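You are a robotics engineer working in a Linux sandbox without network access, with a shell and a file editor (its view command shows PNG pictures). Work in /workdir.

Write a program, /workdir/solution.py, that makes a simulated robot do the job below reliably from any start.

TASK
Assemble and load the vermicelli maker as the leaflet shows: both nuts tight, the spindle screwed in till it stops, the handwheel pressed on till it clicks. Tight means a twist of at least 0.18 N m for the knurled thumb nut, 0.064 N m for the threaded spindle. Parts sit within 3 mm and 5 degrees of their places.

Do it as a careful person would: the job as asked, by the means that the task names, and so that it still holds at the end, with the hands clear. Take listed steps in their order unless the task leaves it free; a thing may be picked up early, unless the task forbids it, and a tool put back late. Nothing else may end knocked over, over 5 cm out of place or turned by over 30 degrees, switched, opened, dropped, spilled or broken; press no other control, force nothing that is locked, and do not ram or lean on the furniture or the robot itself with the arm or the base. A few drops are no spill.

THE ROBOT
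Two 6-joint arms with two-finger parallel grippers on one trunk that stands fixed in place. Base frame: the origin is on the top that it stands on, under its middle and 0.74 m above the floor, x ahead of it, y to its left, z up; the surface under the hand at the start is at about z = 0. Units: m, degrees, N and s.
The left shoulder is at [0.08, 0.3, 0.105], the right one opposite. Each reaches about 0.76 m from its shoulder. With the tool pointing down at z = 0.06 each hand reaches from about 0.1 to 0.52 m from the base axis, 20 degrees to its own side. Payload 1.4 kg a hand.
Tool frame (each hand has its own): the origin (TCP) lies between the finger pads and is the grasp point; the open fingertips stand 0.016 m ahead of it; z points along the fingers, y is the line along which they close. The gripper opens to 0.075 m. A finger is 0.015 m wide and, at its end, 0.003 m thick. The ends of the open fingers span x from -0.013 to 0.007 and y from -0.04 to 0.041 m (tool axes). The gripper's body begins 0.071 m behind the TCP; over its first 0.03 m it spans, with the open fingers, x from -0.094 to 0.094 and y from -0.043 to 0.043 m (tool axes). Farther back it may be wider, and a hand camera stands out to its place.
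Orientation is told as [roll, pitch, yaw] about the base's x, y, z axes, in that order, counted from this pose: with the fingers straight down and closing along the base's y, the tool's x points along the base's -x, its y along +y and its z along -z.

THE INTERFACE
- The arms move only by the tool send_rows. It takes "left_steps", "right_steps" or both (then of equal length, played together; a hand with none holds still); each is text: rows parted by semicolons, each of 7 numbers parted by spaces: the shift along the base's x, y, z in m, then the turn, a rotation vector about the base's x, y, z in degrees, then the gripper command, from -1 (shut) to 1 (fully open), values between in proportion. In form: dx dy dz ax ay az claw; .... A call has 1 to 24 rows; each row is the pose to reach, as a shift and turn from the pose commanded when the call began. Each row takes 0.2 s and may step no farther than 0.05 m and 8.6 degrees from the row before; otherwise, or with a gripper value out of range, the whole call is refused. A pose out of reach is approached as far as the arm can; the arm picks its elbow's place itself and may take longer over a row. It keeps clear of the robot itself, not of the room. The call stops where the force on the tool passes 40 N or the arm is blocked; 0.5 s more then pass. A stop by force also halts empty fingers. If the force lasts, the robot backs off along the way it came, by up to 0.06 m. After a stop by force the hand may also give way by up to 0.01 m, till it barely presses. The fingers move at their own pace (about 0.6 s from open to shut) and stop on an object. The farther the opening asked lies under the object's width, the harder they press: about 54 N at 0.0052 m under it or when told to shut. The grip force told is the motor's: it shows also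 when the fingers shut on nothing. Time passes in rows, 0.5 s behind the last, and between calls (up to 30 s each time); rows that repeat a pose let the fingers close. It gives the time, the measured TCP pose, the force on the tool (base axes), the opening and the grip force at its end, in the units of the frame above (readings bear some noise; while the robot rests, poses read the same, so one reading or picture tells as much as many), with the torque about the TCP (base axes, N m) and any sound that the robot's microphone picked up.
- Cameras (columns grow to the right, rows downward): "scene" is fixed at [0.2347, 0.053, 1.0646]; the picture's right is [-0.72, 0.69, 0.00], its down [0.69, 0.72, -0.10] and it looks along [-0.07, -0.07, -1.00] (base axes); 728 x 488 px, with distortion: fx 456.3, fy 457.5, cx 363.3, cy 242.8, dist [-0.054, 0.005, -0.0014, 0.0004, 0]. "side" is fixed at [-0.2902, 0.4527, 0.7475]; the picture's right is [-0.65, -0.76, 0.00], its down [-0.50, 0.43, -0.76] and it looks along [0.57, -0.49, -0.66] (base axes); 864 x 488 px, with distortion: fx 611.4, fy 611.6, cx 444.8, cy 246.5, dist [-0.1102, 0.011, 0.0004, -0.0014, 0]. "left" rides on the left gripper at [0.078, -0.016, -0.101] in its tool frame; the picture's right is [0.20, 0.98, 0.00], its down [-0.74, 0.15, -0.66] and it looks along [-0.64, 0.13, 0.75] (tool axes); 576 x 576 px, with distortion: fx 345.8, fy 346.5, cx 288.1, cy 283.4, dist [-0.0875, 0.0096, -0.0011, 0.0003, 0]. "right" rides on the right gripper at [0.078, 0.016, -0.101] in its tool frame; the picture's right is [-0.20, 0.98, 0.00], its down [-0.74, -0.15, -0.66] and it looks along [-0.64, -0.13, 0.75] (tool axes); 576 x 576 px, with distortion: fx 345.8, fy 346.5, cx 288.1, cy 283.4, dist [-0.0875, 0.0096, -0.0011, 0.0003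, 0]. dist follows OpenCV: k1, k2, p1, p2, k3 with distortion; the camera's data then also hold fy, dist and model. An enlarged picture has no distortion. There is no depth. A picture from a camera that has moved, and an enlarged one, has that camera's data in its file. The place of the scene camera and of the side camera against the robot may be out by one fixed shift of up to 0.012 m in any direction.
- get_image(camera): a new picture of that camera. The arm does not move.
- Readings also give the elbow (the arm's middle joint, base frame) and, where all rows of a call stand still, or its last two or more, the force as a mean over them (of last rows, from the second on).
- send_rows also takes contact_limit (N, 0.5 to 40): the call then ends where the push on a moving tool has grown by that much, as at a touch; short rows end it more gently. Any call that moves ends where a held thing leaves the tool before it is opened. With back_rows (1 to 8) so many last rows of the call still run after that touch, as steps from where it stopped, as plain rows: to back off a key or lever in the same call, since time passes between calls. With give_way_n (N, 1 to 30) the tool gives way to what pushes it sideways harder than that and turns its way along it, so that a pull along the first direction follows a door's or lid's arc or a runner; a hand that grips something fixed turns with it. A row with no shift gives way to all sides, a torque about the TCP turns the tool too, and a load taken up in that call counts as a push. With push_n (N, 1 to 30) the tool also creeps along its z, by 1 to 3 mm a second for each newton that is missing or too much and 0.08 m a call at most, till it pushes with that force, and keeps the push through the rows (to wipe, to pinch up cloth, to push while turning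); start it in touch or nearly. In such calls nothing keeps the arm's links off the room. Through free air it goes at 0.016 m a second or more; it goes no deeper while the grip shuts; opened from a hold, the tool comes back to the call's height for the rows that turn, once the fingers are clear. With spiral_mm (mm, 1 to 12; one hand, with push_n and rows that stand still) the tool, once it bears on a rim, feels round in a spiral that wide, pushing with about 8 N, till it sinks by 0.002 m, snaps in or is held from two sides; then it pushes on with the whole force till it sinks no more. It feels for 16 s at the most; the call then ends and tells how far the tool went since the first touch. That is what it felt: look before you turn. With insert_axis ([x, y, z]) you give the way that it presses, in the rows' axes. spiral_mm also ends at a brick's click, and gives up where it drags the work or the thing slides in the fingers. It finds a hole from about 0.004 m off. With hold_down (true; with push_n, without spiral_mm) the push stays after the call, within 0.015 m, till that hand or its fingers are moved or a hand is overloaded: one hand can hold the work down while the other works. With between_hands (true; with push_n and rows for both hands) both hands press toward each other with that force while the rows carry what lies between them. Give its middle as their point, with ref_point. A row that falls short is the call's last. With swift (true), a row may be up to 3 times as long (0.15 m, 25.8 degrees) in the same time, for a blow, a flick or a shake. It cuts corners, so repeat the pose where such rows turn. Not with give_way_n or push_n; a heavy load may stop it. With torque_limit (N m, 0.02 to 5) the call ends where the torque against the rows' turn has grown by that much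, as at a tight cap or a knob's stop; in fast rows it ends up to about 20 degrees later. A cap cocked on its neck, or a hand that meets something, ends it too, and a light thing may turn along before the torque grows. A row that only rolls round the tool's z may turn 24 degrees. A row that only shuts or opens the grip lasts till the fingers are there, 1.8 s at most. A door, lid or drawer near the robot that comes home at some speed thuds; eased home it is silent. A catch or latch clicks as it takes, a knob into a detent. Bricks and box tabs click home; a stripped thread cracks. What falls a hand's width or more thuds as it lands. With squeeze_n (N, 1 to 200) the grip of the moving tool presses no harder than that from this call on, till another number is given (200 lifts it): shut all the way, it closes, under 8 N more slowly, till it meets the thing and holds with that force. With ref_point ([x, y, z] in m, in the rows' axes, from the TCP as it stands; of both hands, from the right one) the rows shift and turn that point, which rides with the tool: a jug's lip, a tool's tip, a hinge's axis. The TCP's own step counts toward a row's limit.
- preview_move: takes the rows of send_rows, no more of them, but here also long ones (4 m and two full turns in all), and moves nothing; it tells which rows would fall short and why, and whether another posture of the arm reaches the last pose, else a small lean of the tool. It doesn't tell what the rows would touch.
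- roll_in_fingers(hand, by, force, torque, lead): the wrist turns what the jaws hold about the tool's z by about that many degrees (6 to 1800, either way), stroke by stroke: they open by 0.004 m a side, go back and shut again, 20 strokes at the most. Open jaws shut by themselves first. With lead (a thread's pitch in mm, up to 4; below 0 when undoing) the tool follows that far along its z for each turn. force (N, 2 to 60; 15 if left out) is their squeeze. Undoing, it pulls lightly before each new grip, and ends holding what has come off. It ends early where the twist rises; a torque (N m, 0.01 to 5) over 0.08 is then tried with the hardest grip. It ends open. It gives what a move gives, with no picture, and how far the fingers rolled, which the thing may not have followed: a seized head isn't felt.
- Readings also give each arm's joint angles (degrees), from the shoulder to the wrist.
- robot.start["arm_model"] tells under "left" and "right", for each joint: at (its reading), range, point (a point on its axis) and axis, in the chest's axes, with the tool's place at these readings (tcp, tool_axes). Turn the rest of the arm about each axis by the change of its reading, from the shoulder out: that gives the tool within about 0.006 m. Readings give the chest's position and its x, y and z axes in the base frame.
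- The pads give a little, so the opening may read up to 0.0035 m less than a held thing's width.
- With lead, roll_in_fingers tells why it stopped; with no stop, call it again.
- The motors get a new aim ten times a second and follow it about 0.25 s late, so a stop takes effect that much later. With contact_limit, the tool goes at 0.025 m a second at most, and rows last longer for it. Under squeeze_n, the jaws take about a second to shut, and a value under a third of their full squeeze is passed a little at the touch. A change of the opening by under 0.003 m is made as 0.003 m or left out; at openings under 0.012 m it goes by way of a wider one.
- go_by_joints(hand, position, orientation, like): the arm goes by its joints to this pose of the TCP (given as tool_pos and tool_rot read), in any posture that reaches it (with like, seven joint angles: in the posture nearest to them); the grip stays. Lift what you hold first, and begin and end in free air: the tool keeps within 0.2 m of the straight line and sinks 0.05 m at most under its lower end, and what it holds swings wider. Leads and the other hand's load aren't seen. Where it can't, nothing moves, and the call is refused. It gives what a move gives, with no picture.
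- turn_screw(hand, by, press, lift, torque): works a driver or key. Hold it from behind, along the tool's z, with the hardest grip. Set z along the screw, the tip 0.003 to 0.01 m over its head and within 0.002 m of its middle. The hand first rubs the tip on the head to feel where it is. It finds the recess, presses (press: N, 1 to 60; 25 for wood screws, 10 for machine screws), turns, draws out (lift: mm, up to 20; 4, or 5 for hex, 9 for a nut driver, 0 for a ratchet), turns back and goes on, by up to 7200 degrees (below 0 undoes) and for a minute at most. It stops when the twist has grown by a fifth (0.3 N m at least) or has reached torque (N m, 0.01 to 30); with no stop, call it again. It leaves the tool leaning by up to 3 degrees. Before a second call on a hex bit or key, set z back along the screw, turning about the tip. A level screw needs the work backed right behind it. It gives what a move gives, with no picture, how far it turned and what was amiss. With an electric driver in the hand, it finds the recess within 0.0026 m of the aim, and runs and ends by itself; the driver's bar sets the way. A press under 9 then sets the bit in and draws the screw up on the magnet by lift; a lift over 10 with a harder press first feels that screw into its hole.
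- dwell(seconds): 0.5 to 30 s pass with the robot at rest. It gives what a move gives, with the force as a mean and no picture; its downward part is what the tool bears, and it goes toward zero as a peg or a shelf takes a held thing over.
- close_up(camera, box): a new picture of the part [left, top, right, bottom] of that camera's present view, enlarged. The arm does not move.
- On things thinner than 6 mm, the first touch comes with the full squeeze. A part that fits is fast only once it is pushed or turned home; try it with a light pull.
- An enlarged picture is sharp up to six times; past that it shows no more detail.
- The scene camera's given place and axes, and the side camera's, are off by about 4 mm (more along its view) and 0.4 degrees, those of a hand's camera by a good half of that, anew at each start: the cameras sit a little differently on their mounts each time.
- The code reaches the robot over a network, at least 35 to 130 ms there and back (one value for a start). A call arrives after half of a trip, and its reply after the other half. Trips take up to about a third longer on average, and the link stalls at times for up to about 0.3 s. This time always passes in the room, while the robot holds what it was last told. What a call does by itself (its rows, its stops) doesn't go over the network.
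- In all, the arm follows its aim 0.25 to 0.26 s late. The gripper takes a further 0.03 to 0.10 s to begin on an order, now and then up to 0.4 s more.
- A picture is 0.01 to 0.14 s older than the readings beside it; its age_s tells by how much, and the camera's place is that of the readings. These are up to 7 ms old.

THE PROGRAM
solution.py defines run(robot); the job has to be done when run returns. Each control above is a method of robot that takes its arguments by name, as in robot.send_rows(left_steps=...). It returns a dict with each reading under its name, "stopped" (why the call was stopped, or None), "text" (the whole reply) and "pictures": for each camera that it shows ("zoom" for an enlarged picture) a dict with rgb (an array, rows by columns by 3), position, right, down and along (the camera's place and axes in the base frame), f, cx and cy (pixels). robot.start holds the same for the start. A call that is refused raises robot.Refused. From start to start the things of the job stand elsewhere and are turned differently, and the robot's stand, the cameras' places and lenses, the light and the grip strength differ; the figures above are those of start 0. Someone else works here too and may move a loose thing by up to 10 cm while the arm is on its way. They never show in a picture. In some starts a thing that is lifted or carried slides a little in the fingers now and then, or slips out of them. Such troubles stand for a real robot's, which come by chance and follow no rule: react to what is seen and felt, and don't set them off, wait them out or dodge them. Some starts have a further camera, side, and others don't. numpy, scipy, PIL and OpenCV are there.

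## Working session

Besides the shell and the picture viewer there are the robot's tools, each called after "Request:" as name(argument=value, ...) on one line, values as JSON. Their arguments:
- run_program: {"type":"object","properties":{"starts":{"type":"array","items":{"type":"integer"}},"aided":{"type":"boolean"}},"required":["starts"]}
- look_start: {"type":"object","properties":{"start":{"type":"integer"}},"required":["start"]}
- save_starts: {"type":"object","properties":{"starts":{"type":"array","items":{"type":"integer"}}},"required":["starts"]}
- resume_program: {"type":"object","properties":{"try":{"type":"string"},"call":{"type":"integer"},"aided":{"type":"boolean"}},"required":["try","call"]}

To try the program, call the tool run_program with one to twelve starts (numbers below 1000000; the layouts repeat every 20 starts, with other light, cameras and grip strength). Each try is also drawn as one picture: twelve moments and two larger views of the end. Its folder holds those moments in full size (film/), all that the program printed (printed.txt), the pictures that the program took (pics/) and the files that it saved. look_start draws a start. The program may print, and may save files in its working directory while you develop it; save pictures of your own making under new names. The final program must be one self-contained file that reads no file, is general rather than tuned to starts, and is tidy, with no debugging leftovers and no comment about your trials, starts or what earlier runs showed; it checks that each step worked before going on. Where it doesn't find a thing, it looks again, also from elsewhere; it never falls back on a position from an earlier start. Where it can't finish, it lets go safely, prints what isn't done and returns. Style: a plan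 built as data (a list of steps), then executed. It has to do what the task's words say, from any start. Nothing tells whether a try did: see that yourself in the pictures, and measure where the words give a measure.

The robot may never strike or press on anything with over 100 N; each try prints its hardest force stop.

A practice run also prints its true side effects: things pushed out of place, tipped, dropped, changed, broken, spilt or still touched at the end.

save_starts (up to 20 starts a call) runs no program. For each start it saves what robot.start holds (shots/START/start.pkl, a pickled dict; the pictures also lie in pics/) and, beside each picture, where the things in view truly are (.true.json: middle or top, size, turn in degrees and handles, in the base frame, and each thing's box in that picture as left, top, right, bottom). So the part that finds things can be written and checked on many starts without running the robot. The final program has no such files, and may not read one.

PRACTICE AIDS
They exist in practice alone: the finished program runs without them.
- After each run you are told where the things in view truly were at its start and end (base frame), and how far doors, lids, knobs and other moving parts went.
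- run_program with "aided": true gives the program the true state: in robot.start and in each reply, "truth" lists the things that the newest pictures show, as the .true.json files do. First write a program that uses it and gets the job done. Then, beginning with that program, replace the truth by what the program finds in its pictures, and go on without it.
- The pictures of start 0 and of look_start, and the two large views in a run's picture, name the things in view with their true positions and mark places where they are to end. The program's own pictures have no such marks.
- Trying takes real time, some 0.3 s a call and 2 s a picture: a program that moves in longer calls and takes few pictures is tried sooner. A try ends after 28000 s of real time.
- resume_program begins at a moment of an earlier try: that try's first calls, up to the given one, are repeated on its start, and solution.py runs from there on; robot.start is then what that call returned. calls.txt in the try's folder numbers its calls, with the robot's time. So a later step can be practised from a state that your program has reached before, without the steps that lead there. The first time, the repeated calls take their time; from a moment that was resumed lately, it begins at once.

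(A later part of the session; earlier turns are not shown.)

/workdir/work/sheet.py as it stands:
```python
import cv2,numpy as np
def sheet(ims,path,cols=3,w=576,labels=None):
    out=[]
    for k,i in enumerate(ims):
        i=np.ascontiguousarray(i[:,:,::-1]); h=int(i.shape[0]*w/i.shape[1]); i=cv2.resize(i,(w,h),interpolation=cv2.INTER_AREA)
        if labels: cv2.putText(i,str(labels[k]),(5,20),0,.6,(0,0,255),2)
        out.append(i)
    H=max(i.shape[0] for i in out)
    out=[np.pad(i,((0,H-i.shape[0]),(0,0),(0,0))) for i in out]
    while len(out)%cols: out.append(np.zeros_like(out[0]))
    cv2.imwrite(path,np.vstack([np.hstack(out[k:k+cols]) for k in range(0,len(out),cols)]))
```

```bash
cd /workdir/runs; sed -n 304,376p 024_start42/log.txt | cut -c1-170; echo ...; sed -n 490,521p 024_start42/log.txt | cut -c1-170
```

```text
[372 665s] STEP screw right nut
[372 665s]   strokes right 91 -39 20
[377 678s]   wide left 0.84 134 [-0.8 -2.6 -1.8 -0.  -0.1 -0.3]
[378 678s]   near left 0.65 313 [ 0.3  0.1  0.3 -0.1  0.   0.2]
[379 678s]   wide right 0.76 581 [-0.6 -0.4 -0.4 -0.2 -0.1 -0.2]
[380 678s]   near right 0.67 379 [ 0.2  0.1  0.1  0.  -0.1  0.1]
[380 678s]   part 0.67 323 [ 0.  -0.3 -0.1 -0.4  0.2 -0. ] at [-0.2 -0.4 -0.1] tilt 0.8
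[380 678s]   part 0.47 329 [-3.  -1.1  2.3 -0.5  1.4 -0. ] at [-3.2 -1.3  2.3] tilt 0.8
[382 689s]     stroke 158.1 27.6 [0.0, 0.05, 0.08]
[383 695s]     stroke 157.7 25.6 [0.06, 0.0, 0.03]
[384 700s]     stroke 157.2 25.6 [-0.07, 0.04, 0.04]
[385 706s]     stroke 156.8 26.0 [0.05, -0.02, 0.08]
[386 712s]     stroke 156.3 26.4 [0.05, 0.0, 0.13]
[387 717s]     stroke 155.9 26.8 [0.01, 0.09, 0.06]
[388 723s]     stroke 155.4 27.2 [0.09, -0.04, 0.12]
[391 727s]   near left 0.62 255 [-0.2 -0.3  0.2 -0.  -0.   0. ]
[392 727s]   near right 0.68 329 [ 0.2 -0.7  0.3  0.  -0.  -0.1]
[392 727s]   part 0.69 264 [ 0.2  0.1 -0.1  0.  -0.1  0. ] at [ 0.  -0.3 -3.4] tilt 0.9
[393 732s]     stroke 154.9 27.6 [-0.01, 0.05, 0.07]
[394 738s]     stroke 154.4 27.6 [-0.06, 0.05, 0.06]
[395 744s]     stroke 154.0 25.6 [0.03, 0.09, 0.06]
[396 749s]     stroke 153.5 26.0 [0.03, 0.15, 0.11]
[397 755s]     stroke 153.1 26.4 [0.0, 0.06, 0.06]
[398 761s]     stroke 152.6 26.8 [-0.05, 0.11, 0.06]
[399 766s]     stroke 152.2 27.6 [-0.04, 0.11, 0.08]
[402 770s]   near left 0.66 234 [-0.3  0.   0.4 -0.1 -0.  -0.1]
[403 770s]   near right 0.67 314 [ 0.3  0.5  0.5  0.1 -0.1  0. ]
[403 770s]   part 0.67 264 [ 0.1 -0.1 -0.1 -0.2 -0.1 -0. ] at [ 0.1 -0.4 -6.6] tilt 1.0
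[408 782s]     resistance [0.01, 0.03, 0.02] 39.6 0.0
[413 793s]     resistance [0.06, 0.05, 0.1] 27.2 25.5
[415 795s]   tightened 0.32 0.05
[416 800s]     stroke 151.6 25.6 [0.02, 0.11, 0.09]
[417 806s]     stroke 151.2 25.6 [0.01, 0.08, 0.06]
[418 812s]     stroke 151.0 27.2 [0.08, 0.02, 0.13]
[419 818s]     stroke 151.0 26.8 [0.05, -0.05, 0.19]
[422 822s]   near left 0.67 230 [-0.1 -0.2 -0.2  0.  -0.   0. ]
[423 822s]   near right 0.66 302 [-0.1  0.5 -0.3  0.  -0.  -0. ]
[423 822s]   part 0.71 231 [-0.1  0.2  0.   0.3  0.3  0. ] at [ 0.  -0.3 -7.7] tilt 0.6
[428 833s]     resistance [0.04, 0.07, 0.0] 38.8 0.0
[433 844s]     resistance [0.19, 0.04, 0.29] 25.2 29.3
[435 847s]   tightened 0.368 0.13
[436 852s]     stroke 151.0 26.8 [0.02, 0.03, 0.13]
[437 858s]     stroke 151.0 26.8 [0.07, -0.07, 0.07]
[440 862s]   near left 0.67 232 [-0.2 -0.1  0.  -0.  -0.  -0.1]
[441 862s]   near right 0.68 309 [ 0.  -0.4 -0.   0.  -0.  -0. ]
[441 862s]   part 0.72 235 [-0.   0.1 -0.   0.1  0.1  0. ] at [ 0.  -0.2 -7.7] tilt 0.6
[446 873s]     resistance [0.04, 0.07, 0.05] 38.8 0.2
[451 884s]     resistance [0.17, 0.02, 0.18] 25.2 29.3
[453 886s]   tightened 0.42319999999999997 0.04
[454 891s]     stroke 151.0 26.8 [0.0, 0.01, 0.16]
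[455 897s]     stroke 151.0 26.8 [0.02, 0.0, 0.13]
[458 901s]   near left 0.69 234 [ 0.  -0.2  0.2 -0.  -0.  -0. ]
[459 901s]   near right 0.68 310 [ 0.  -0.2  0.1  0.  -0.  -0. ]
[459 901s]   part 0.74 231 [-0.  0. -0.  0.  0. -0.] at [ 0.  -0.2 -7.7] tilt 0.5
[464 913s]     resistance [0.04, -0.04, 0.03] 38.8 0.1
[469 924s]     resistance [0.25, 0.09, 0.24] 25.2 34.0
[471 926s]   tightened 0.48667999999999995 0.17
[472 931s]     stroke 151.0 26.8 [0.02, -0.02, 0.1]
[473 937s]     stroke 151.0 26.8 [-0.03, -0.04, 0.13]
[476 941s]   near left 0.7 233 [ 0.1 -0.1 -0.1 -0.  -0.   0. ]
[477 941s]   near right 0.67 311 [-0.7 -0.4 -0.3 -0.   0.1  0. ]
[477 941s]   part 0.71 231 [ 0.1 -0.1 -0.  -0.2 -0.  -0. ] at [ 0.1 -0.2 -7.7] tilt 0.7
[482 952s]     resistance [0.05, 0.0, 0.04] 38.8 0.0
[487 963s]     resistance [0.29, 0.06, 0.18] 25.2 34.1
[489 966s]   tightened 0.5 0.1
[490 971s]     stroke 151.0 26.4 [0.05, 0.02, 0.12]
[491 977s]     stroke 151.0 26.8 [-0.01, -0.03, 0.13]
[494 981s]   near left 0.7 238 [-0.1 -0.1 -0.  -0.  -0.  -0.1]
[495 981s]   near right 0.66 319 [ 0.6  0.5  0.6  0.1 -0.1 -0.1]
[495 981s]   part 0.72 237 [ 0.1 -0.1 -0.  -0.  -0.1  0. ] at [ 0.2 -0.3 -7.8] tilt 0.8
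[500 992s]     resistance [0.07, 0.02, 0.07] 38.8 0.1
[505 1003s]     resistance [0.33, 0.1, 0.02] 25.2 35.7
[507 1006s]   tightened 0.5 0.015
...
[761 1576s]     stroke 150.9 25.6 [0.01, 0.01, 0.09]
[764 1580s]   near left 0.71 248 [ 0.  -0.1  0.2 -0.   0.  -0.1]
[765 1580s]   near right 0.67 308 [-0.6 -0.2  0.2  0.   0.1  0.1]
[765 1580s]   part 0.74 238 [ 0.1 -0.  -0.  -0.1 -0.1 -0. ] at [ 0.5 -0.  -7.8] tilt 0.5
[770 1591s]     resistance [0.06, 0.0, 0.04] 38.8 0.0
[775 1602s]     resistance [0.51, 0.31, 0.13] 26.4 43.8
[777 1605s]   tightened 0.5 0.2
[778 1610s]     stroke 150.9 25.6 [0.05, 0.02, -0.02]
[779 1616s]     stroke 150.9 25.6 [0.01, 0.03, -0.01]
[782 1620s]   near left 0.73 248 [-0. -0. -0. -0. -0. -0.]
[783 1620s]   near right 0.65 308 [ 0.5  0.4 -0.   0.  -0.  -0.1]
[783 1620s]   part 0.76 246 [ 0.  -0.1 -0.  -0.2 -0.1 -0. ] at [ 0.5 -0.1 -7.8] tilt 0.6
[788 1631s]     resistance [0.04, 0.03, 0.05] 38.8 0.0
[793 1642s]     resistance [0.43, 0.32, 0.11] 26.4 43.6
[795 1644s]   tightened 0.5 0.175
[796 1650s]     stroke 150.9 25.6 [0.11, -0.02, -0.03]
[797 1656s]     stroke 150.9 25.6 [0.02, -0.01, -0.01]
[800 1660s]   near left 0.73 239 [-0.  -0.1 -0.1  0.  -0.  -0. ]
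[801 1660s]   near right 0.68 307 [-0.3 -0.2 -0.3  0.  -0.  -0. ]
[801 1660s]   part 0.74 235 [ 0.1  0.  -0.   0.  -0.1  0. ] at [ 0.6 -0.1 -7.8] tilt 0.7
[806 1671s]     resistance [0.04, 0.04, 0.06] 38.8 0.1
[811 1682s]     resistance [0.34, 0.32, 0.1] 26.4 44.3
[813 1684s]   tightened 0.5 0.16
[814 1689s]     stroke 150.9 25.6 [0.08, 0.03, -0.02]
[815 1696s]     stroke 150.9 26.0 [0.02, 0.01, -0.03]
[818 1700s]   near left 0.74 241 [-0.1 -0.1 -0.  -0.  -0.  -0.1]
[819 1700s]   near right 0.67 311 [ 0.2 -0.3  0.2 -0.1 -0.  -0.1]
[819 1700s]   part 0.75 239 [0.  0.1 0.  0.1 0.  0. ] at [ 0.6 -0.1 -7.8] tilt 0.7
[824 1711s]     resistance [0.05, 0.05, 0.04] 39.2 0.0
[829 1722s]     resistance [0.62, 0.36, 0.24] 26.8 45.4
[831 1724s]   tightened 0.5 0.255
[832 1726s] STEP lay left nut
```

```bash
cd /workdir/runs; sed -n 1,140p 024_start40/log.txt | cut -c1-150; cat ../work/dbg.py ../work/main1.py ../work/m_all.py; head -5 024_start40/calls.txt | cut -c1-400
```

```text
[13 10s]   found stand 0.8 [ 208.5 -100.3   -1.9] 0.1
[13 10s]   found rack 0.74 [ 274.4 -319.2    0.7] -0.1
[13 10s]   found board 0.88 [275.4 121.7   2.6] -0.2
[13 10s]   found leaflet 0.52 [440.9 -98.    6.8] -0.3
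[14 10s]   option crossbar 0.86 253 [ 372.7 -262.9   22.5] 6 4.4
[15 10s]   option handwheel 0.83 232 [ 259.3 -261.6   21.1] 1 -0.3
[16 10s]   option piston 0.85 146 [385.4  53.3  19.8] 1 -4.5
[17 10s]   option dough 0.75 158 [308.  210.4  37.1] 0 2.9
[18 10s]   option dough 0.38 151 [433.2  35.4  26.6] 91 5.8
[19 10s]   option dough 0.3 153 [434.1  94.2  23.2] 87 1.2
[20 10s]   option spindle 0.78 114 [ 269.3 -394.3   54.3] 2 0.0
[21 10s]   option spindle 0.37 117 [149.9 166.6  52.3] 2 0.0
[22 10s]   option spindle 0.21 110 [320.8 170.9  55.3] 1 0.0
[23 10s]   option barrel 0.92 209 [401.8 190.   42.2] 0 -3.7
[24 10s]   option die 0.84 197 [138.2 173.4  16. ] 15 -2.6
[25 10s]   option nut 0.81 73 [ 174.9 -345.3   16.4] 3 -1.1
[26 10s]   option nut 0.77 71 [ 378.4 -368.8   19.4] 2 1.9
[27 10s]   option nut 0.41 69 [ 383.6 -353.1   24.3] 4 8.0
[28 10s]   option nut 0.34 105 [ 181.  -335.4   16.6] 177 0.6
[57 84s] STEP lay die
[58 84s]   review 0 crossbar 0.81 0.86 259 [ 0.  -0.4 -1.1  0.5 -0.4  0.1]
[59 84s]   review 0 handwheel 0.82 0.83 232 [0.1 0.3 0.8 0.  0.1 0. ]
[60 84s]   review 0 piston 0.84 0.85 146 [ 0.   0.3  2.8  0.  -0.1  0. ]
[61 84s]   review 0 dough 0.74 0.75 159 [-0.   0.1 -2.9 -0.1 -0.1 -0. ]
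[62 84s]   review 0 spindle 0.78 0.78 114 [-0.  -0.  -0.4  0.2 -0.   0. ]
[63 84s]   review 0 barrel 0.93 0.92 209 [-0.1 -0.1  4.4  0.   0.   0. ]
[64 84s]   review 0 die 0.84 0.84 193 [0.4 0.  1.8 0.  0.1 0. ]
[65 84s]   review 1 nut 0.82 0.77 73 [-0.   0.7  1.2  0.2 -0.   0. ]
[65 84s]   hold left 0.0155 0 15.2 9.3
[65 84s]   hold left 0.0155 0 16.8 8.9
[65 84s]   hold left 0.0155 5 15.0 9.3
[65 84s]   hold left 0.0155 5 16.8 9.9
[65 84s]   hold left 0.0155 10 15.2 8.9
[65 84s]   hold left 0.0155 10 16.1 9.8
[69 96s]   see die 0.9 265 [ 1.5 -0.2 -1.7 -0.2 -0.3 -0. ] z 5.6 tilt 15.2
[69 96s]   worth 16.8 15.4
[71 98s]   see die 0.79 260 [-0.2  1.  -0.3  0.1 -0.   0. ] z 5.4 tilt 15.2
[75 110s]   gap 3.2 53.5 [-0.5 -0.   0.3  0.4  0.   0.2]
[77 113s]   load die 0.8 200 [-1.3  0.5  0.4  1.1 -0.8 -0.1] gap 3.2
[82 130s]   load die 0.88 199 [-0.3  0.2  0.4 -0.9 -0.4  0.1] gap 3.2
[83 130s]   wide right 0.71 433 [-1.5 -0.1 -0.5  0.   0.  -0.2]
[84 130s]   near right 0.83 259 [-0.1 -0.1  0.1 -0.1  0.1  0. ]
[85 130s]   wide left 0.76 297 [-1.9  2.   0.9  0.1  0.5 -0.2]
[86 130s]   near left 0.76 189 [ 0.5  0.1  0.2 -0.1 -0.1 -0.1]
[86 130s]   part 0.83 419 [-0.2  0.2  0.3  0.   0.5  0. ] at [2.2 0.9 7.4] tilt 1.3
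[86 130s]   part 0.83 419 [-0.2  0.2  0.3  0.   0.5  0. ] at [2.2 0.9 7.4] tilt 1.3
[90 145s]   near right 0.83 203 [ 0.4 -0.5  0.2 -0.   0.  -0. ]
[91 145s]   near left 0.8 137 [-0.3 -0.1 -0.3 -0.  -0.1 -0. ]
[91 145s]   part 0.83 417 [ 0.1  0.   0.1 -0.1 -0.3 -0. ] at [-1.3  1.5  2.5] tilt 0.5
[95 158s]   near right 0.84 239 [-0.  -0.   0.3  0.   0.  -0. ]
[96 158s]   near left 0.78 178 [ 0.3  0.   0.3  0.  -0.1 -0. ]
[96 158s]   part 0.82 418 [ 0.1 -0.2 -0.1 -0.2 -0.1 -0. ] at [-0.1  1.1  5.3] tilt 0.1
[99 171s]   lowered [ 0.5  0.8 -0.8  0.4 -0.   0.2] [-0.1, 1.3, -1.8]
[100 171s]   near right 0.86 159 [-0.1  0.4  0.2  0.   0.   0. ]
[101 171s]   near left 0.84 164 [ 0.8  0.1 -0.2 -0.  -0.   0.1]
[101 171s]   part 0.85 405 [-0.   0.1  0.3 -0.1 -0.  -0. ] at [-0.2  0.8 -4.5] tilt 0.3
[102 175s]   lowered [-0.9 -1.3  0.3 -0.1 -0.1 -0.2] [-0.9, 2.5, -1.6]
[103 175s]   near right 0.82 146 [ 0.2 -0.2 -0.1  0.   0.  -0. ]
[104 175s]   near left 0.85 194 [-1.2 -0.4  0.1  0.  -0.1 -0.1]
[104 175s]   part 0.85 406 [ 0.  -0.1 -0.  -0.1 -0.   0. ] at [ 0.3 -0.9 -5.9] tilt 0.2
[108 181s]   near right 0.65 397 [ 1.1  1.  -0.6  0.2 -0.   0. ]
[109 181s]   near left 0.64 489 [-0.7  0.1 -1.3 -0.1 -0.1  0.6]
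[109 181s]   part 0.8 488 [-0.1  0.1  0.   0.1 -0.1  0. ] at [ 0.3 -0.8 -6. ] tilt 0.1
[109 181s] STEP lay barrel
[110 181s]   review 0 crossbar 0.84 0.86 257 [ 0.1 -0.5 -1.3  0.4 -0.4  0.1]
[111 181s]   review 0 piston 0.8 0.85 145 [-0.2  0.9  5.9  1.   0.4 -0. ]
[112 181s]   review 0 dough 0.84 0.75 151 [-0.2  0.2 -2.7  0.1  0.1  0. ]
[113 181s]   review 0 spindle 0.79 0.78 114 [ 0.   0.  -0.3  0.2 -0.1 -0. ]
[114 181s]   review 0 barrel 0.92 0.92 211 [-0.  -0.1  4.4  0.   0.   0. ]
[115 181s]   review 0 nut 0.81 0.81 73 [ 0.4  0.6  1.2  0.6 -0.2  0. ]
[116 181s]   review 1 nut 0.82 0.77 73 [-0.   0.7  1.2  0.2 -0.   0. ]
[116 181s]   hold left 0.052 10 18.3 16.7
[116 181s]   hold left 0.052 15 18.3 18.1
[116 181s]   hold left 0.052 20 18.3 18.3
[116 181s]   hold left 0.052 25 18.3 18.3
[117 188s]   robot: right hand out of reach, approached as far as the arm can: row 11 (row 11: the arm can't take that pose from this posture; short b
lay the barrel: the right arm was stopped: out of reach
[117 188s] TROUBLE the right arm was stopped: out of reach
[131 199s]   stand 0.72 [ 2.1 -1.8 -0.   0.  -0.  -0.4]
[132 199s]   review 0 crossbar 0.84 0.86 257 [ 0.1 -0.5 -1.3  0.4 -0.4  0.1]
[133 199s]   review 0 handwheel 0.83 0.83 232 [ 0.   0.1  0.4  0.  -0.  -0. ]
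[134 199s]   review 0 piston 0.85 0.85 146 [ 0.1  0.3  2.7 -0.  -0.2  0. ]
[135 199s]   review 0 dough 0.76 0.75 157 [-0.   0.1 -2.8 -0.1 -0.1 -0. ]
[136 199s]   review 0 spindle 0.78 0.78 114 [-0.  -0.1 -0.4  0.1 -0.  -0. ]
[137 199s]   review 0 barrel 0.93 0.92 209 [-0.  -0.1  4.3  0.   0.   0. ]
[138 199s]   review 0 nut 0.8 0.81 73 [ 0.3  0.7  1.4 -0.2  0.2 -0. ]
[139 199s]   review 1 nut 0.82 0.77 73 [-0.   0.7  1.2  0.2 -0.1  0. ]
[139 199s]   hold left 0.052 10 18.3 16.5
[139 199s]   hold left 0.052 15 18.3 18.1
[139 199s]   hold left 0.052 20 18.3 18.3
[139 199s]   hold left 0.052 25 18.3 18.3
[142 210s]   see barrel 0.94 233 [-2.1 -1.7 -0.9 -0.1 -0.  -0. ] z 7.3 tilt 0.3
[142 210s]   worth 18.3 18.3
[144 212s]   see barrel 0.93 281 [-0.8  0.7 -0.   0.   0.1  0. ] z 7.3 tilt 0.2
[149 228s]   gap 49.0 53.7 [ 0.8  0.4  2.5 -0.3 -0.3 -0.1]
[151 230s]   load barrel 0.93 291 [ 2.6  0.4  1.2 -0.2  0.5  0.1] gap 49.0
[155 243s]   load barrel 0.9 260 [-0.1 -0.1  0.4  0.1  0.1 -0. ] gap 48.7
[156 243s]   wide right 0.67 313 [ 0.9 -1.2 -0.   0.1 -0.  -0.3]
[157 243s]   near right 0.62 337 [-0.3 -0.   0.2 -0.   0.   0.3]
[158 243s]   wide left 0.76 294 [-0.2  0.8  0.6 -0.   0.1 -0.2]
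[159 243s]   near left 0.64 336 [ 0.1  0.   0.  -0.  -0.   0.1]
[159 243s]   part 0.87 231 [ 0.1 -0.  -0.1  0.  -0.  -0. ] at [-1.1  6.  12.9] tilt 1.3
[159 243s]   part 0.87 231 [ 0.1 -0.  -0.1  0.  -0.  -0. ] at [-1.1  6.  12.9] tilt 1.3
[163 258s]   near right 0.61 301 [-0.1  0.2  0.   0.   0.  -0. ]
[164 258s]   near left 0.67 315 [ 0.2 -0.2  0.4 -0.  -0.   0.1]
[164 258s]   part 0.87 298 [-0.1  0.   0.  -0.   0.   0. ] at [-0.4  1.7  2.4] tilt 0.6
[166 263s]   near right 0.6 305 [ 0.2 -0.  -0.1 -0.  -0.  -0.1]
[167 263s]   near left 0.64 329 [ 0.3  0.1  0.  -0.1 -0.   0.1]
[167 263s]   part 0.88 285 [-0.   0.   0.1 -0.  -0.   0. ] at [-0.7  0.1  4.6] tilt 0.1
[168 267s]   lowered [-0.9  1.9 -1.3  0.5  0.1 -0.2] [-0.2, 1.1, -3.4]
[169 267s]   near right 0.63 292 [-0.2 -0.1 -0.1 -0.  -0.   0. ]
[170 267s]   near left 0.69 283 [ 0.3  0.2 -0.2  0.1 -0.  -0.1]
[170 267s]   part 0.83 267 [-0.  -0.1 -0.  -0.1  0.   0. ] at [-1.3  2.2 -5.2] tilt 0.4
[171 271s]   lowered [-0.9  1.8  0.2  0.2  0.2 -0. ] [1.2, -3.1, 1.5]
[172 271s]   near right 0.65 292 [ 0.2 -0.   0.  -0.  -0.  -0.1]
[173 271s]   near left 0.71 291 [-0.5 -0.   0.1 -0.1  0.  -0. ]
[173 271s]   part 0.83 315 [-0.  -0.2 -0.1 -0.1  0.   0. ] at [ -0.6   1.9 -14. ] tilt 0.4
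[177 277s]   near right 0.65 450 [ 0.1  0.4 -0.5 -0.1  0.   0.1]
[178 277s]   near left 0.74 536 [ 0.9 -0.2 -0.  -0.1 -0.1  0.1]
[178 277s]   part 0.87 398 [ 0.1 -0.2  0.  -0.2 -0.1  0. ] at [ -0.5   1.6 -14. ] tilt 0.1
[178 277s] STEP lay dough
[179 277s]   review 0 crossbar 0.81 0.86 259 [ 0.  -0.4 -1.1  0.5 -0.3  0.1]
[180 277s]   review 0 handwheel 0.83 0.83 226 [ 0.1  0.4  1.   0.  -0.  -0. ]
[181 277s]   review 0 piston 0.84 0.85 146 [ 0.   0.3  3.2 -0.1 -0.   0. ]
[182 277s]   review 0 dough 0.83 0.75 151 [-0.2  0.2 -2.7  0.1  0.   0. ]
[183 277s]   review 1 nut 0.82 0.77 73 [-0.   0.7  1.2  0.2 -0.   0. ]
[183 277s]   hold left 0.046 20 18.3 9.6
[183 277s]   hold left 0.046 30 18.3 9.8
[183 277s]   hold left 0.046 40 17.6 9.8
[187 289s]   see dough 0.74 244 [ 0.6  0.1 -2.4 -0.2 -0.4 -0. ] z 5.7 tilt 0.3
[187 289s]   worth 18.3 18.3
[189 291s]   see dough 0.74 296 [-1.4 -0.5  0.2 -0.   0.1  0. ] z 5.9 tilt 0.3
[195 313s]   gap 36.0 4.9 [ 0.1 -1.5  1.7 -0.2 -0.2 -0.2]
[197 316s]   load dough 0.6 252 [ 2.2  0.3 -0.4 -0.6 -0.2 -1.3] gap 36.0
[199 321s]   robot: right hand out of reach, approached as far as the arm can: row 6 (row 6: joint 4 at its end (1 is at the shoulder); short by 0.013
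lay the dough: the right arm was stopped: out of reach
[199 321s] TROUBLE the right arm was stopped: out of reach
[200 321s]   load dough 0.59 254 [-0.1 -0.  -0.  -0.3 -0.1 -0.7] gap 36.0
[213 328s]   stand 0.77 [-0.8 -0.9 -0.7  0.3 -0.  -0.1]
[218 344s]   load dough 0.66 253 [ 0.2 -0.   0.1 -0.3  0.5 -1.4] gap 36.0


# ================================================================ development only
import pickle, time, os, sys, types
np.set_printoptions(precision=4, suppress=True, linewidth=200)
DBG = dict(calls=0, fits=0)
def mm(v): return np.round(np.asarray(v) * 1e3, 1)
def dd(a, b): return np.round(difference(a, b) * [1e3, 1e3, 1e3, 1, 1, 1], 1)
def log(*a): print(f"[{DBG['calls']} {DBG.get('clock',0):.0f}s]", *a, flush=True)
class Counting:
    def __init__(s, robot): s._r = robot; s.start = robot.start; s.Refused = robot.Refused
    def __getattr__(s, name):
        f = getattr(s._r, name)
        def call(**k):
            DBG['calls'] += 1; t0 = time.time(); r = f(**k); DBG['wall ' + name] = DBG.get('wall ' + name, 0) + time.time() - t0; DBG['n ' + name] = DBG.get('n ' + name, 0) + 1; DBG['clock'] = r.get('clock', DBG.get('clock', 0)); DBG['truth'] = r.get('truth', DBG.get('truth'))
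            if name == 'send_rows':
                extra = [l for l in r['text'].split('\n') if l and not l.startswith(('clock', 'left_', 'right_', 'chest', 'left joints', 'right joints'))]
                if extra: log('  robot:', ' | '.join(extra)[:400])
            return r
        return call
def keep(tag, shape, T, views, blockers=(), **more):
    os.makedirs('fits', exist_ok=True); DBG['fits'] += 1
    for k, v in enumerate(views):
        im = v.rgb.copy()
        for u, w in Outline(shape, T, v, blockers, spacing=6).pixels: cv2.circle(im, (int(u * 16), int(w * 16)), 12, (255, 0, 255), -1, cv2.LINE_AA, 4)
        cv2.imwrite(f"fits/{DBG['calls']:04d}_{DBG['fits']:03d}_{tag}_{k}.jpg", im[:, :, ::-1])
    if tag[:4] in ('see', 'load', 'part') or tag[:3] in ('see',) or tag[:2] == 'id':
        sys.modules.setdefault(Cell.__module__, types.ModuleType(Cell.__module__)).__dict__.update({k: v for k, v in globals().items() if isinstance(v, type)})
        pickle.dump(dict(tag=tag, T=T, views=[dict(rgb=cv2.imencode('.jpg', v.rgb, [1, 97])[1], T=v.T, f=v.f, centre=v.centre) for v in views], blockers=list(blockers), shape=shape, **more), open(f"fits/{DBG['calls']:04d}_{DBG['fits']:03d}_{tag}.pkl", 'wb'))
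import types
class _P(pickle.Pickler):
    def persistent_id(s, o): return 'robot' if isinstance(o, Counting) else None
def save(cell, survey, name):
    sys.modules.setdefault(Cell.__module__, types.ModuleType(Cell.__module__)).__dict__.update({k: v for k, v in globals().items() if isinstance(v, type)})
    try:
        for e in [cell.scene] + [a.eye for a in cell.arms]: e.first.blurs = {}
        for a in cell.arms: a.reading = {k: v for k, v in a.reading.items() if k != 'pictures'}
        with open(name + '.pkl', 'wb') as f: _P(f).dump(dict(survey=survey, calls=DBG['calls']))
    except Exception as e: log('save failed', e)
class _U(pickle.Unpickler):
    def find_class(s, m, n): return globals()[n] if n in globals() and (m.startswith('<run') or m == '__main__') else super().find_class(m, n)
    def persistent_load(s, p): return s.robot
def restore(robot, path):
    u = _U(open(path, 'rb')); u.robot = robot; D = u.load(); DBG['calls'] = D['calls']
    if robot: D['survey'].cell.note(robot.dwell(seconds=.5))
    return D['survey']
def quiet(f):
    def run(robot):
        sys.stdout=open('log.txt','w')
        try: f(Counting(robot))
        except Exception:
            import traceback; traceback.print_exc(file=sys.stdout); print(traceback.format_exc()[-300:],file=sys.__stdout__)
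        finally: print({k: round(v) for k, v in DBG.items() if k[:2] in ('n ', 'wa')}, 'cpu', round(time.process_time())); sys.stdout.flush(); sys.stdout=sys.__stdout__
    return run
run = quiet(run)
1 2.5 s send_rows
2 4.5 s send_rows
3 7.2 s send_rows
4 10.1 s send_rows
5 10.2 s get_image
```

```bash
cd /workdir/work; cat dev.py | head -60; cat mock.py; cat p8_find.py | sed -n 150,409p
```

```text
import glob,pickle,json,sys
for f in sorted(glob.glob('/workdir/work/p[0-9]_*.py')):
    exec(compile(open(f).read(),f,'exec'))
from sheet import sheet
np.set_printoptions(precision=4,suppress=True,linewidth=170)
def load(p): return pickle.load(open(p,'rb'))
def draw(view,items,blockers=(),img=None):
    im=view.rgb.copy() if img is None else img
    for k,(sh,T) in enumerate(items):
        o=Outline(sh,T,view,blockers,spacing=5)
        for u,v in o.pixels: cv2.circle(im,(int(u*16),int(v*16)),12,[(255,0,255),(0,255,255),(255,0,0),(0,255,0)][k%4],-1,cv2.LINE_AA,4)
    return im
def fit_dims(make,dims,free,items,iters=6,strides=(3,2,2,1,1,1),sig=2.0):
    """items: list of [T, views, prior, blockers]"""
    dims=dict(dims); d0=dict(dims)
    for it,stride in enumerate(strides):
        n=len(free); A=np.eye(n)/sig**2; b=-np.array([dims[k]-d0[k] for k in free])/sig**2
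        sh=make(**dims); sc=[]
        for item in items:
            T,views,prior,bl=item
            F=fit(sh,T,views,prior,bl,coarse=stride); item[0]=T=F.T; sc.append(round(F.score,2))
            Js=[];offs=[];cl=[]
            for v in views:
                o=Outline(sh,T,v,bl)
                if not len(o.pixels): continue
                off,c=o.match(4,float(stride))
                eye=apply(inv(T),v.eye); st=max(7*np.linalg.norm(eye)/v.f,0.0008)
                P0=sh.edges(eye,st)[0]; cols=[]
                for k in free:
                    for e in (1e-4,-1e-4):
                        P1=make(**{**dims,k:dims[k]+e}).edges(eye,st)[0]
                        if len(P1)==len(P0): break
                    dP=((P1-P0)/e)[o.index]@T[:3,:3].T
                    cols.append(np.sum(dP*o.jacobian[:,:3],1))
                Js.append(np.c_[np.array(cols).T,o.jacobian]); offs.append(off); cl.append(c)
            J=np.vstack(Js); off=np.hstack(offs); w=np.hstack(cl)/(1+(off/(2.5*stride))**2)**2/4
            Hh=J.T@(w[:,None]*J); g=J.T@(w*off); Hp=np.linalg.inv(Hh[n:,n:]+prior)
            A+=Hh[:n,:n]-Hh[:n,n:]@Hp@Hh[n:,:n]; b+=g[:n]-Hh[:n,n:]@Hp@g[n:]
        s=np.linalg.solve(A,b)
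        for k,x in zip(free,s): dims[k]+=x
    sd=np.sqrt(np.diag(np.linalg.inv(A)))
    print({k:f'{dims[k]:.2f}+-{e:.2f}' for k,e in zip(free,sd)},sc)
    return dims
class U(pickle.Unpickler):
    def find_class(s,m,n):
        if n in globals() and (m.startswith('<run') or m=='__main__'): return globals()[n]
        return super().find_class(m,n)
def load(p): return U(open(p,'rb')).load()
def views_of(D):
    out=[]
    for v in D['views']:
        T=v['T']; out.append(View(dict(rgb=cv2.imdecode(v['rgb'],1),f=v['f'],cx=v['centre'][0],cy=v['centre'][1]),T))
    return out
def mm(v): return np.round(np.asarray(v) * 1e3, 1)
def dd(a, b): return np.round(difference(a, b) * [1e3, 1e3, 1e3, 1, 1, 1], 1)
def show(pattern,path='a.png',cols=3,w=450,last=12):
    fs=sorted(glob.glob(pattern))[-last:]
    sheet([cv2.imread(f)[:,:,::-1] for f in fs],path,cols,w,[f.split('/')[-1][:-4] for f in fs])
def log(*a): print(*a)
def keep(*a,**k): pass
"""Kinematic stand-in for smoke tests: python3 mock.py START"""
from t_plan import *
import dev
def main(start):
    os.makedirs('/tmp/mock',exist_ok=True); os.chdir('/tmp/mock')
    st=load(f'/workdir/shots/{start}/start.pkl'); W=world(start)
    class R:
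        class Refused(Exception): pass
        def __init__(s):
            s.start=st; s.r={k:v for k,v in st.items() if k!='pictures'}; s.t=0
            s.T={h:pose(st[h+'_tool_pos'],Rotation.from_euler('xyz',st[h+'_tool_rot'],degrees=True).as_matrix()@TOOL_DOWN) for h in('left','right')}
            s.ch={h:Chain(st,h) for h in s.T}
        def send_rows(s,**k):
            text=''
            for h in s.T:
                if h+'_steps' not in k: continue
                rows=np.array([r.split() for r in k[h+'_steps'].split(';')],float); assert len(rows)<=24 and abs(rows[:,6]).max()<=1.00001
                T0=P=s.T[h]; n=3 if k.get('swift') else 1
                for r in rows:
                    T=turned(shifted(T0,r[:3]),r[3:6]); d=difference(T,P); P=T; s.t+=.2
                    assert np.linalg.norm(d[:3])<=.05*n and np.linalg.norm(d[3:])<=8.6*n,d
                s.T[h]=T; w=sys._getframe(); width=0; names=[]; arm=None
                while w:
                    o=w.f_locals.get('self'); names.append(w.f_code.co_name)
                    if type(o).__name__=='Worker' and o.grip: width=o.grip.width
                    w=w.f_back
                if names[3]=='press' or 'press' in names[:4]: text='heard: click' if 'linspace' and s.t%3<1 else ''
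                if 'press' not in names[:4]:
                    s.r[h+'_tool_pos']=list(T[:3,3]); s.r[h+'_tool_rot']=list(Rotation.from_matrix(T[:3,:3]@TOOL_DOWN).as_euler('xyz',degrees=True))
                    q=s.ch[h].solve(T)[0]; s.r[h+'_joint angles']=[q[0],q[1],0,*q[2:]]
                s.r[h+'_finger_gap']=max((rows[-1,6]+1)/2*.075,width); s.r[h+'_moment']=[0,0,.4*(rows[-1,6]==-1)]
            s.t+=.5; return dict(s.r,text=text,stopped=None,clock=s.t)
        def get_image(s,camera): return dict(pictures={camera:dict(st['pictures'][camera],dist=None)})
        def close_up(s,camera,box): return dict(pictures={'zoom':dict(st['pictures'][camera],dist=None)})
    dev.fit=lambda shape,guess,*a,**k: Fit(guess,.9,100,np.eye(6))
    dev.Arm.pressing=lambda s,path,force: list(path)
    def furn(s,*a): s.cell.stand,s.cell.fixed=W.stand,W.fixed
    def study(s,*a):
        if not s.cell.loose: s.cell.loose=W.loose
    dev.Survey.find_furnishings=furn; dev.Survey.study=study; dev.save=lambda *a:None
    dev.log=lambda *a: print(*a) if os.environ.get('V') or 'STEP' in a[0] or 'TROU' in a[0] else None
    r=R(); t=time.time(); dev.run(r); print('sim time',round(r.t),'cpu',round(time.time()-t))
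main(int(sys.argv[1]))
        table = np.zeros(self.covered.shape, np.uint8)
        green = cv2.morphologyEx(self.coloured("green").astype(np.uint8), cv2.MORPH_OPEN, disc(7))
        if green.any():
            cv2.fillConvexPoly(table, cv2.convexHull(cv2.findNonZero(green)), 1)
        return table > 0

    def cloth(self, taken):
        """The pixels of cloths on the table: pink or yellow patches, outside the taken pixels, that are bigger than a part."""
        cloth, table = np.zeros_like(taken), self.over_table()
        for colour in ("pink", "tan"):
            mask = cv2.morphologyEx(self.coloured(colour).astype(np.uint8), cv2.MORPH_CLOSE, disc(2)) & table & ~taken
            _, labels, sizes, _ = cv2.connectedComponentsWithStats(cv2.morphologyEx(mask, cv2.MORPH_OPEN, disc(8)))
            cloth |= (sizes[labels, cv2.CC_STAT_AREA] * self.PIXEL ** 2 > 0.004) & (labels > 0)
        return cv2.morphologyEx(cloth.astype(np.uint8), cv2.MORPH_CLOSE, disc(14)) > 0

    def mounds(self, mask):
        """A shape that heaps up over the masked pixels."""
        depth, shape = cv2.distanceTransform(mask.astype(np.uint8), cv2.DIST_L2, 5), Cloth()
        while depth.max() * self.PIXEL > 0.016:
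            v, u = np.unravel_index(np.argmax(depth), depth.shape)
            radius, at = 1000 * self.PIXEL * depth[v, u], 1000 * self.on_level((u, v), 0.01)[:2]
            shape.tube(0, 0.5 * radius, radius, at=at).tube(0, 1.1 * radius, 0.6 * radius, at=at)
            cv2.circle(depth, (int(u), int(v)), int(1.1 * depth[v, u]), 0, -1)
        return shape


def disc(radius):
    return cv2.getStructuringElement(cv2.MORPH_ELLIPSE, (2 * radius + 1,) * 2)


def merit(part):
    return part.score - 0.2 * (tilt(part.T) > 70 and not LOOKS[part.kind].rolls)


def among(part, others, within):
    return any(t.kind == part.kind and np.linalg.norm(t.middle - part.middle) < within for t in others)


def identify(kind, guess, view, blockers, supports):
    """The attitude and pose, near a guess, in which a part fits a picture best."""
    shape, look = SHAPES[kind], LOOKS[kind]
    middle = apply(guess, shape.middle)
    ways = np.array([rot([0, 0, yaw])[:, 0] for yaw in range(0, 360, 15)])
    raised = supports.distance([*middle[:2], 0.005] + (shape.high[0] + 0.003) * ways) < 0
    pixel, floor = view.project(middle)[0][0], 0.008 * raised.mean()

    def best(turns):
        guesses = [resting(shape, R, view, pixel, floor) for R in turns]
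        found = [fit(shape, T, [view], stiffness((0.01, 0.01, 0.004), 6), blockers, 0.008, coarse=2) for T in guesses]
        return max(found, key=lambda f: f.score - 0.04 * (4 < tilt(f.T) < 70))

    def like_guess(by):
        turns = attitudes(kind, [by])
        return sorted(turns, key=lambda R: angle(R[:, 2], guess[:3, 2]))[:None if abs(tilt(guess) - by) > 20 and len(turns) < 17 else 4]

    if look.yaws:
        flat = rot([0, 0, heading(guess[:3, 1]) - 90])
        families = [[flat @ rot([dip, 0, 0]) @ rot([0, by, 0]) for dip in (-7, 0, 7)] for by in (0, *look.fallen)]
    else:
        downhill = unit(-(raised - raised.mean()) @ ways)
        families = [[np.eye(3)] + [rot(by * np.cross(UP, downhill)) for by in look.tipped if downhill.any()]]
        families += [like_guess(by) for by in look.fallen]
    found = [best(turns) for turns in families]
    if DBG.get('verbose'): print('     id', [(round(tilt(f.T)), round(f.score, 2), round(f.evidence)) for f in found]) #dbg
    return max(found, key=lambda f: f.count * f.score ** 3 * (1.0 if f is found[0] else 0.8))


def grounded(shape, T, eye, supports):
    """A pose moved along the line of sight until the shape rests on its supports."""
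    ray, points = unit(T[:3, 3] - eye), skin([1000 * piece for piece in shape.corners], 3)
    T = shifted(T, -0.015 * ray)
    for _ in range(6):
        T = shifted(T, ray * np.clip(supports.distance(apply(T, points)).min(), -0.01, 0.02))
    return T


class Survey:
    """Finds the stand, the furnishings and the loose parts, with the scene camera first and then from the hands."""

    def __init__(self, cell):
        self.cell = cell
        self.mapped, self.disproved = False, []

    def missing(self):
        """The kinds of parts that are neither mounted, held nor known to lie somewhere."""
        cell = self.cell
        known = [*cell.loose.values(), *cell.mounted.values(), *(arm.load for arm in cell.arms if arm.load)]
        needed = {step.part: step.kind for step in PLAN}.values()
        return list((Counter(needed) - Counter(thing.kind for thing in known)).elements())

    def scene_view(self):
        cell = self.cell
        for arm in cell.arms:
            cell.tuck(arm)
        grid = [(x, y, 0) for x in np.linspace(0.05, 0.62, 12) for y in np.linspace(-0.55, 0.55, 22)]
        return [cell.scene.whole()] + cell.scene.tiles(np.array(grid))

    def hand_looks(self, arms=None):
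        """Bring the hands' cameras over one stretch of the table after another."""
        cell = self.cell
        for x, y in ((0.36, 0.42), (0.38, 0.2), (0.42, 0.0), (0.22, 0.08), (0.22, 0.45)):
            for arm in arms or cell.arms:
                cell.tuck(cell.other(arm))
                obstacles = cell.obstacles(arm)
                options = cell.viewpoints(arm, np.array([x, -arm.mirror * y, 0]), (0.34, 0.3), (58, 50), (0, -20, 20))
                q = next((q for q, _ in options if arm.clearance(q, obstacles) > 0.03), None)
                if q is not None:
                    arm.grip(FULL_OPENING)
                    arm.travel(q)
                    yield arm.eye

    def begin(self):
        """Get to know the table and the arms' errors."""
        cell = self.cell
        for arm in cell.arms:
            arm.glide(turned(shifted(arm.T, 0.07 * UP), [0, -20, 0]))
        views = self.scene_view()
        self.find_furnishings(TopView(views), cell.scene)
        if cell.stand is None:
            for eye in self.hand_looks():
                self.find_furnishings(TopView([eye.whole()]), eye)
                if cell.stand is not None:
                    break
            else:
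                raise Trouble("the stand can't be found")
        for view in views:
            view.T = cell.scene.T
        self.study(TopView(views), cell.scene)
        for arm in cell.arms:
            cell.calibrate(arm)
            cell.park(arm)
        for eye in self.hand_looks(cell.arms[:1]) if "wall" not in cell.fixed else ():
            self.study(TopView([eye.whole()]), eye)
            if "wall" in cell.fixed:
                break

    def look_over(self):
        """Look for all that is missing with the scene camera."""
        self.study(TopView(self.scene_view()), self.cell.scene)

    def search(self, kind):
        """Look from the hands until a part of this kind is known."""
        for eye in self.hand_looks():
            self.study(TopView([eye.whole()]), eye)
            if self.cell.lying(kind):
                break

    def review(self):
        """Forget the loose parts that the scene camera shows to have gone. Gives whether there were any."""
        cell, count = self.cell, len(self.cell.loose)
        for part in [part for part in cell.loose.values() if part.eye is cell.scene]:
            hidden = cell.hands(cell.scene) + cell.things(without=[part], with_cloth=False)
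            if Group(hidden).hides(around(part.middle, part.radius) + part.radius * UP, cell.scene.T[:3, 3], 0.01).mean() > 0.25:
                continue
            view = cell.scene.zoom(around(part.middle, part.radius + 0.015))
            found = fit(part.shape, part.T, [view], stiffness(0.004, 3.0), hidden, 0.008)
            log('  review', part.name, round(found.score, 2), round(part.score, 2), found.count, dd(found.T, part.T)) #dbg
            if found.count > 30 and found.score < 0.7 * part.score:
                del cell.loose[part.name]
        return len(cell.loose) < count

    def find_stand(self):
        """Find the stand anew, wherever it may have been moved to."""
        cell = self.cell
        top = TopView(self.scene_view())
        robot = top.silhouette(cell.hands(cell.scene), 0.01)
        guesses = [turned(T, [0, 0, 180 * (T[:3, 0] @ cell.stand[:3, 0] < 0)])
                   for T in top.candidates("stand", top.edges(top.rgb, robot), robot, 2)]
        prior = stiffness((0.01, 0.01, 0.001), (0.1, 0.1, 3))
        found = max((fit(cell.assembly(), T, [top], prior, cell.hands(cell.scene)) for T in [cell.stand, *guesses]), key=lambda f: f.score)
        log('  stand', round(found.score, 2), dd(found.T, cell.stand)) #dbg
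        if found.score > 0.45:
            cell.stand = found.T

    def find_furnishings(self, top, eye):
        """The stand, the boards and the leaflet. Their sizes also tell how high the scene camera is."""
        cell = self.cell
        robot, beyond = top.silhouette(cell.hands(eye), 0.01), cv2.erode(top.over_table().astype(np.uint8), disc(6)) == 0
        table = View(dict(rgb=np.dstack([60 * top.coloured("green")] * 3), f=top.f, cx=top.centre[0], cy=top.centre[1]), top.T)
        placed = {}
        for kind, view, count in (("stand", top, 1), ("board", top, 2), ("leaflet", table, 1)):
            taken = robot | top.silhouette([(SHAPES[name.split()[-1]], f.T) for name, f in placed.items()])
            for k, guess in enumerate(top.candidates(kind, top.edges(view.rgb, beyond), taken, count)):
                options = [(kind, guess)] + [("rack", turned(guess, [0, 0, yaw])) for yaw in (0, 180) if kind == "board"]
                fits = [(name, fit(SHAPES[name], T, [view], stiffness((0.01, 0.01, 0.008), (0.1, 0.1, 3)), cell.hands(eye)))
                        for name, T in options]
                name, found = max(fits, key=lambda o: o[1].evidence)
                log('  found', name, round(found.score, 2), mm(found.T[:3, 3]), round(heading(found.T[:3, 0]), 1)) #dbg
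                if found.score > (0.4 if kind == "leaflet" else 0.55):
                    placed[name if kind != "board" else f"{k} {name}"] = found
        heights = [f.T[2, 3] for name, f in placed.items() if name != "leaflet"]
        if heights and eye is cell.scene:
            eye.T = shifted(eye.T, -np.mean(heights) * UP)
        for name, found in placed.items():
            T = pose([*top.on_level(top.project(found.T[:3, 3])[0][0], np.mean(heights or [0]))[:2], 0],
                     rot([0, 0, heading(found.T[:3, 0])]))
            if name == "stand":
                cell.stand = turned(T, [0, 0, 180 * (T[0, 0] < 0)])
            else:
                cell.fixed.setdefault(name, Thing(name, SHAPES[name.split()[-1]], T))

    def study(self, top, eye):
        """Take from a top view the table's end, the cloths and the missing parts."""
        cell = self.cell
        end = top.table_end() if "wall" not in cell.fixed else None
        if end is not None:
            wall = Shape().block((-900, 0, 0), (1200, 300, 900), edges=False)
            cell.fixed["wall"] = Thing("wall", wall, pose([0, end - 0.02, 0]))
        boards = top.silhouette([(t.shape, t.T) for t in cell.fixed.values() if t.kind in ("board", "rack")])
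        rims = cv2.morphologyEx(boards.astype(np.uint8), cv2.MORPH_GRADIENT, disc(3)) > 0
        tall = [t for t in cell.fixed.values() if t.kind in ("mast", "leaflet", "plate")] + list(cell.loose.values())
        taken = top.silhouette(cell.hands(eye), 0.01) | top.silhouette([(t.shape, t.T) for t in tall], 0.002)
        stand = top.silhouette([(SHAPES["stand"], cell.stand)] + [(p.shape, cell.stand @ p.T) for p in cell.mounted.values()])
        cloth = top.cloth(taken | stand | boards | rims)
        fresh = top.mounds(cloth & ~np.asarray(self.mapped))
        if fresh.tubes:
            cell.fixed[f"{len(cell.fixed)} cloth"] = Thing("cloth", fresh, np.eye(4))
        self.mapped = self.mapped | (top.covered & ~taken)
        taken |= (cv2.erode(cloth.astype(np.uint8), disc(6)) > 0) | ~top.over_table()
        seat = top.silhouette([(Shape().tube(40, 165, 40), cell.stand)])
        self.find_parts(top, eye, top.edges(top.rgb, rims), taken | seat, stand)

    def find_parts(self, top, eye, edges, taken, stand):
        """Search for the parts as they usually lie, then as if fallen over. Each find hides its pixels from the rest."""
        cell, examined, options = self.cell, [], []
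        for (fallen, need), kind in itertools.product(((False, 0.72), (False, 0.5), (True, 0.4)), LOOKS):
            count = self.missing().count(kind)
            if not count:
                continue
            guesses = top.candidates(kind, edges, taken | (stand & (kind == "crossbar")), count + 2, fallen)
            if kind == "spindle":
                guesses[:0] = [t.T @ pose(np.array([*HOLDER, 8]) / 1000) for t in cell.fixed.values() if t.kind == "rack"]
            for part in (Thing(kind, SHAPES[kind], guess) for guess in guesses):
                if sum(p.kind == kind and merit(p) > 0.8 and p.name == kind for p in options) < count and not among(part, examined, 0.006):
                    examined.append(Thing(kind, part.shape, part.T))
                    if self.examine(part, eye) and (merit(part) > 0.8 or not among(part, self.disproved, 0.015)):
                        options.append(part)
            for part in sorted(options, key=merit, reverse=True):
                if part.name == kind and merit(part) > need and self.accept(part):
                    taken = taken | top.silhouette([(part.shape, part.T)], 0.001)

    def examine(self, part, eye):
        """Take a close look at a guessed part. Gives whether it could lie there."""
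        cell = self.cell
        supports, blockers = cell.supports(), cell.hands(eye) + cell.things(with_cloth=False)
        view = eye.zoom(around(part.middle, part.radius + 0.012))
        found = identify(part.kind, part.T, view, blockers, supports)
        in_holder = part.kind == "spindle" and tilt(found.T) < 20
        part.eye = eye
        part.T, part.score = found.T if in_holder else grounded(part.shape, found.T, view.eye, supports), found.score
        log('  option', part.kind, round(found.score, 2), found.count, mm(part.middle), round(tilt(part.T)), mm(part.T[2, 3] - found.T[2, 3])); keep('id' + part.kind, part.shape, found.T, [view], blockers) #dbg
        return found.count > 25 and abs(part.T[2, 3] - found.T[2, 3]) < 0.015 and part.middle[2] < 0.02 + part.radius

    def accept(self, part):
        cell = self.cell
        free = all(t.shape.distance(apply(inv(t.T), [part.middle]))[0] > 0.005 and np.linalg.norm(t.middle - part.middle) > 0.024
                   for t in cell.loose.values())
        if free and part.kind in self.missing():
            cell.add_loose(part)
        return part.name in cell.loose
```

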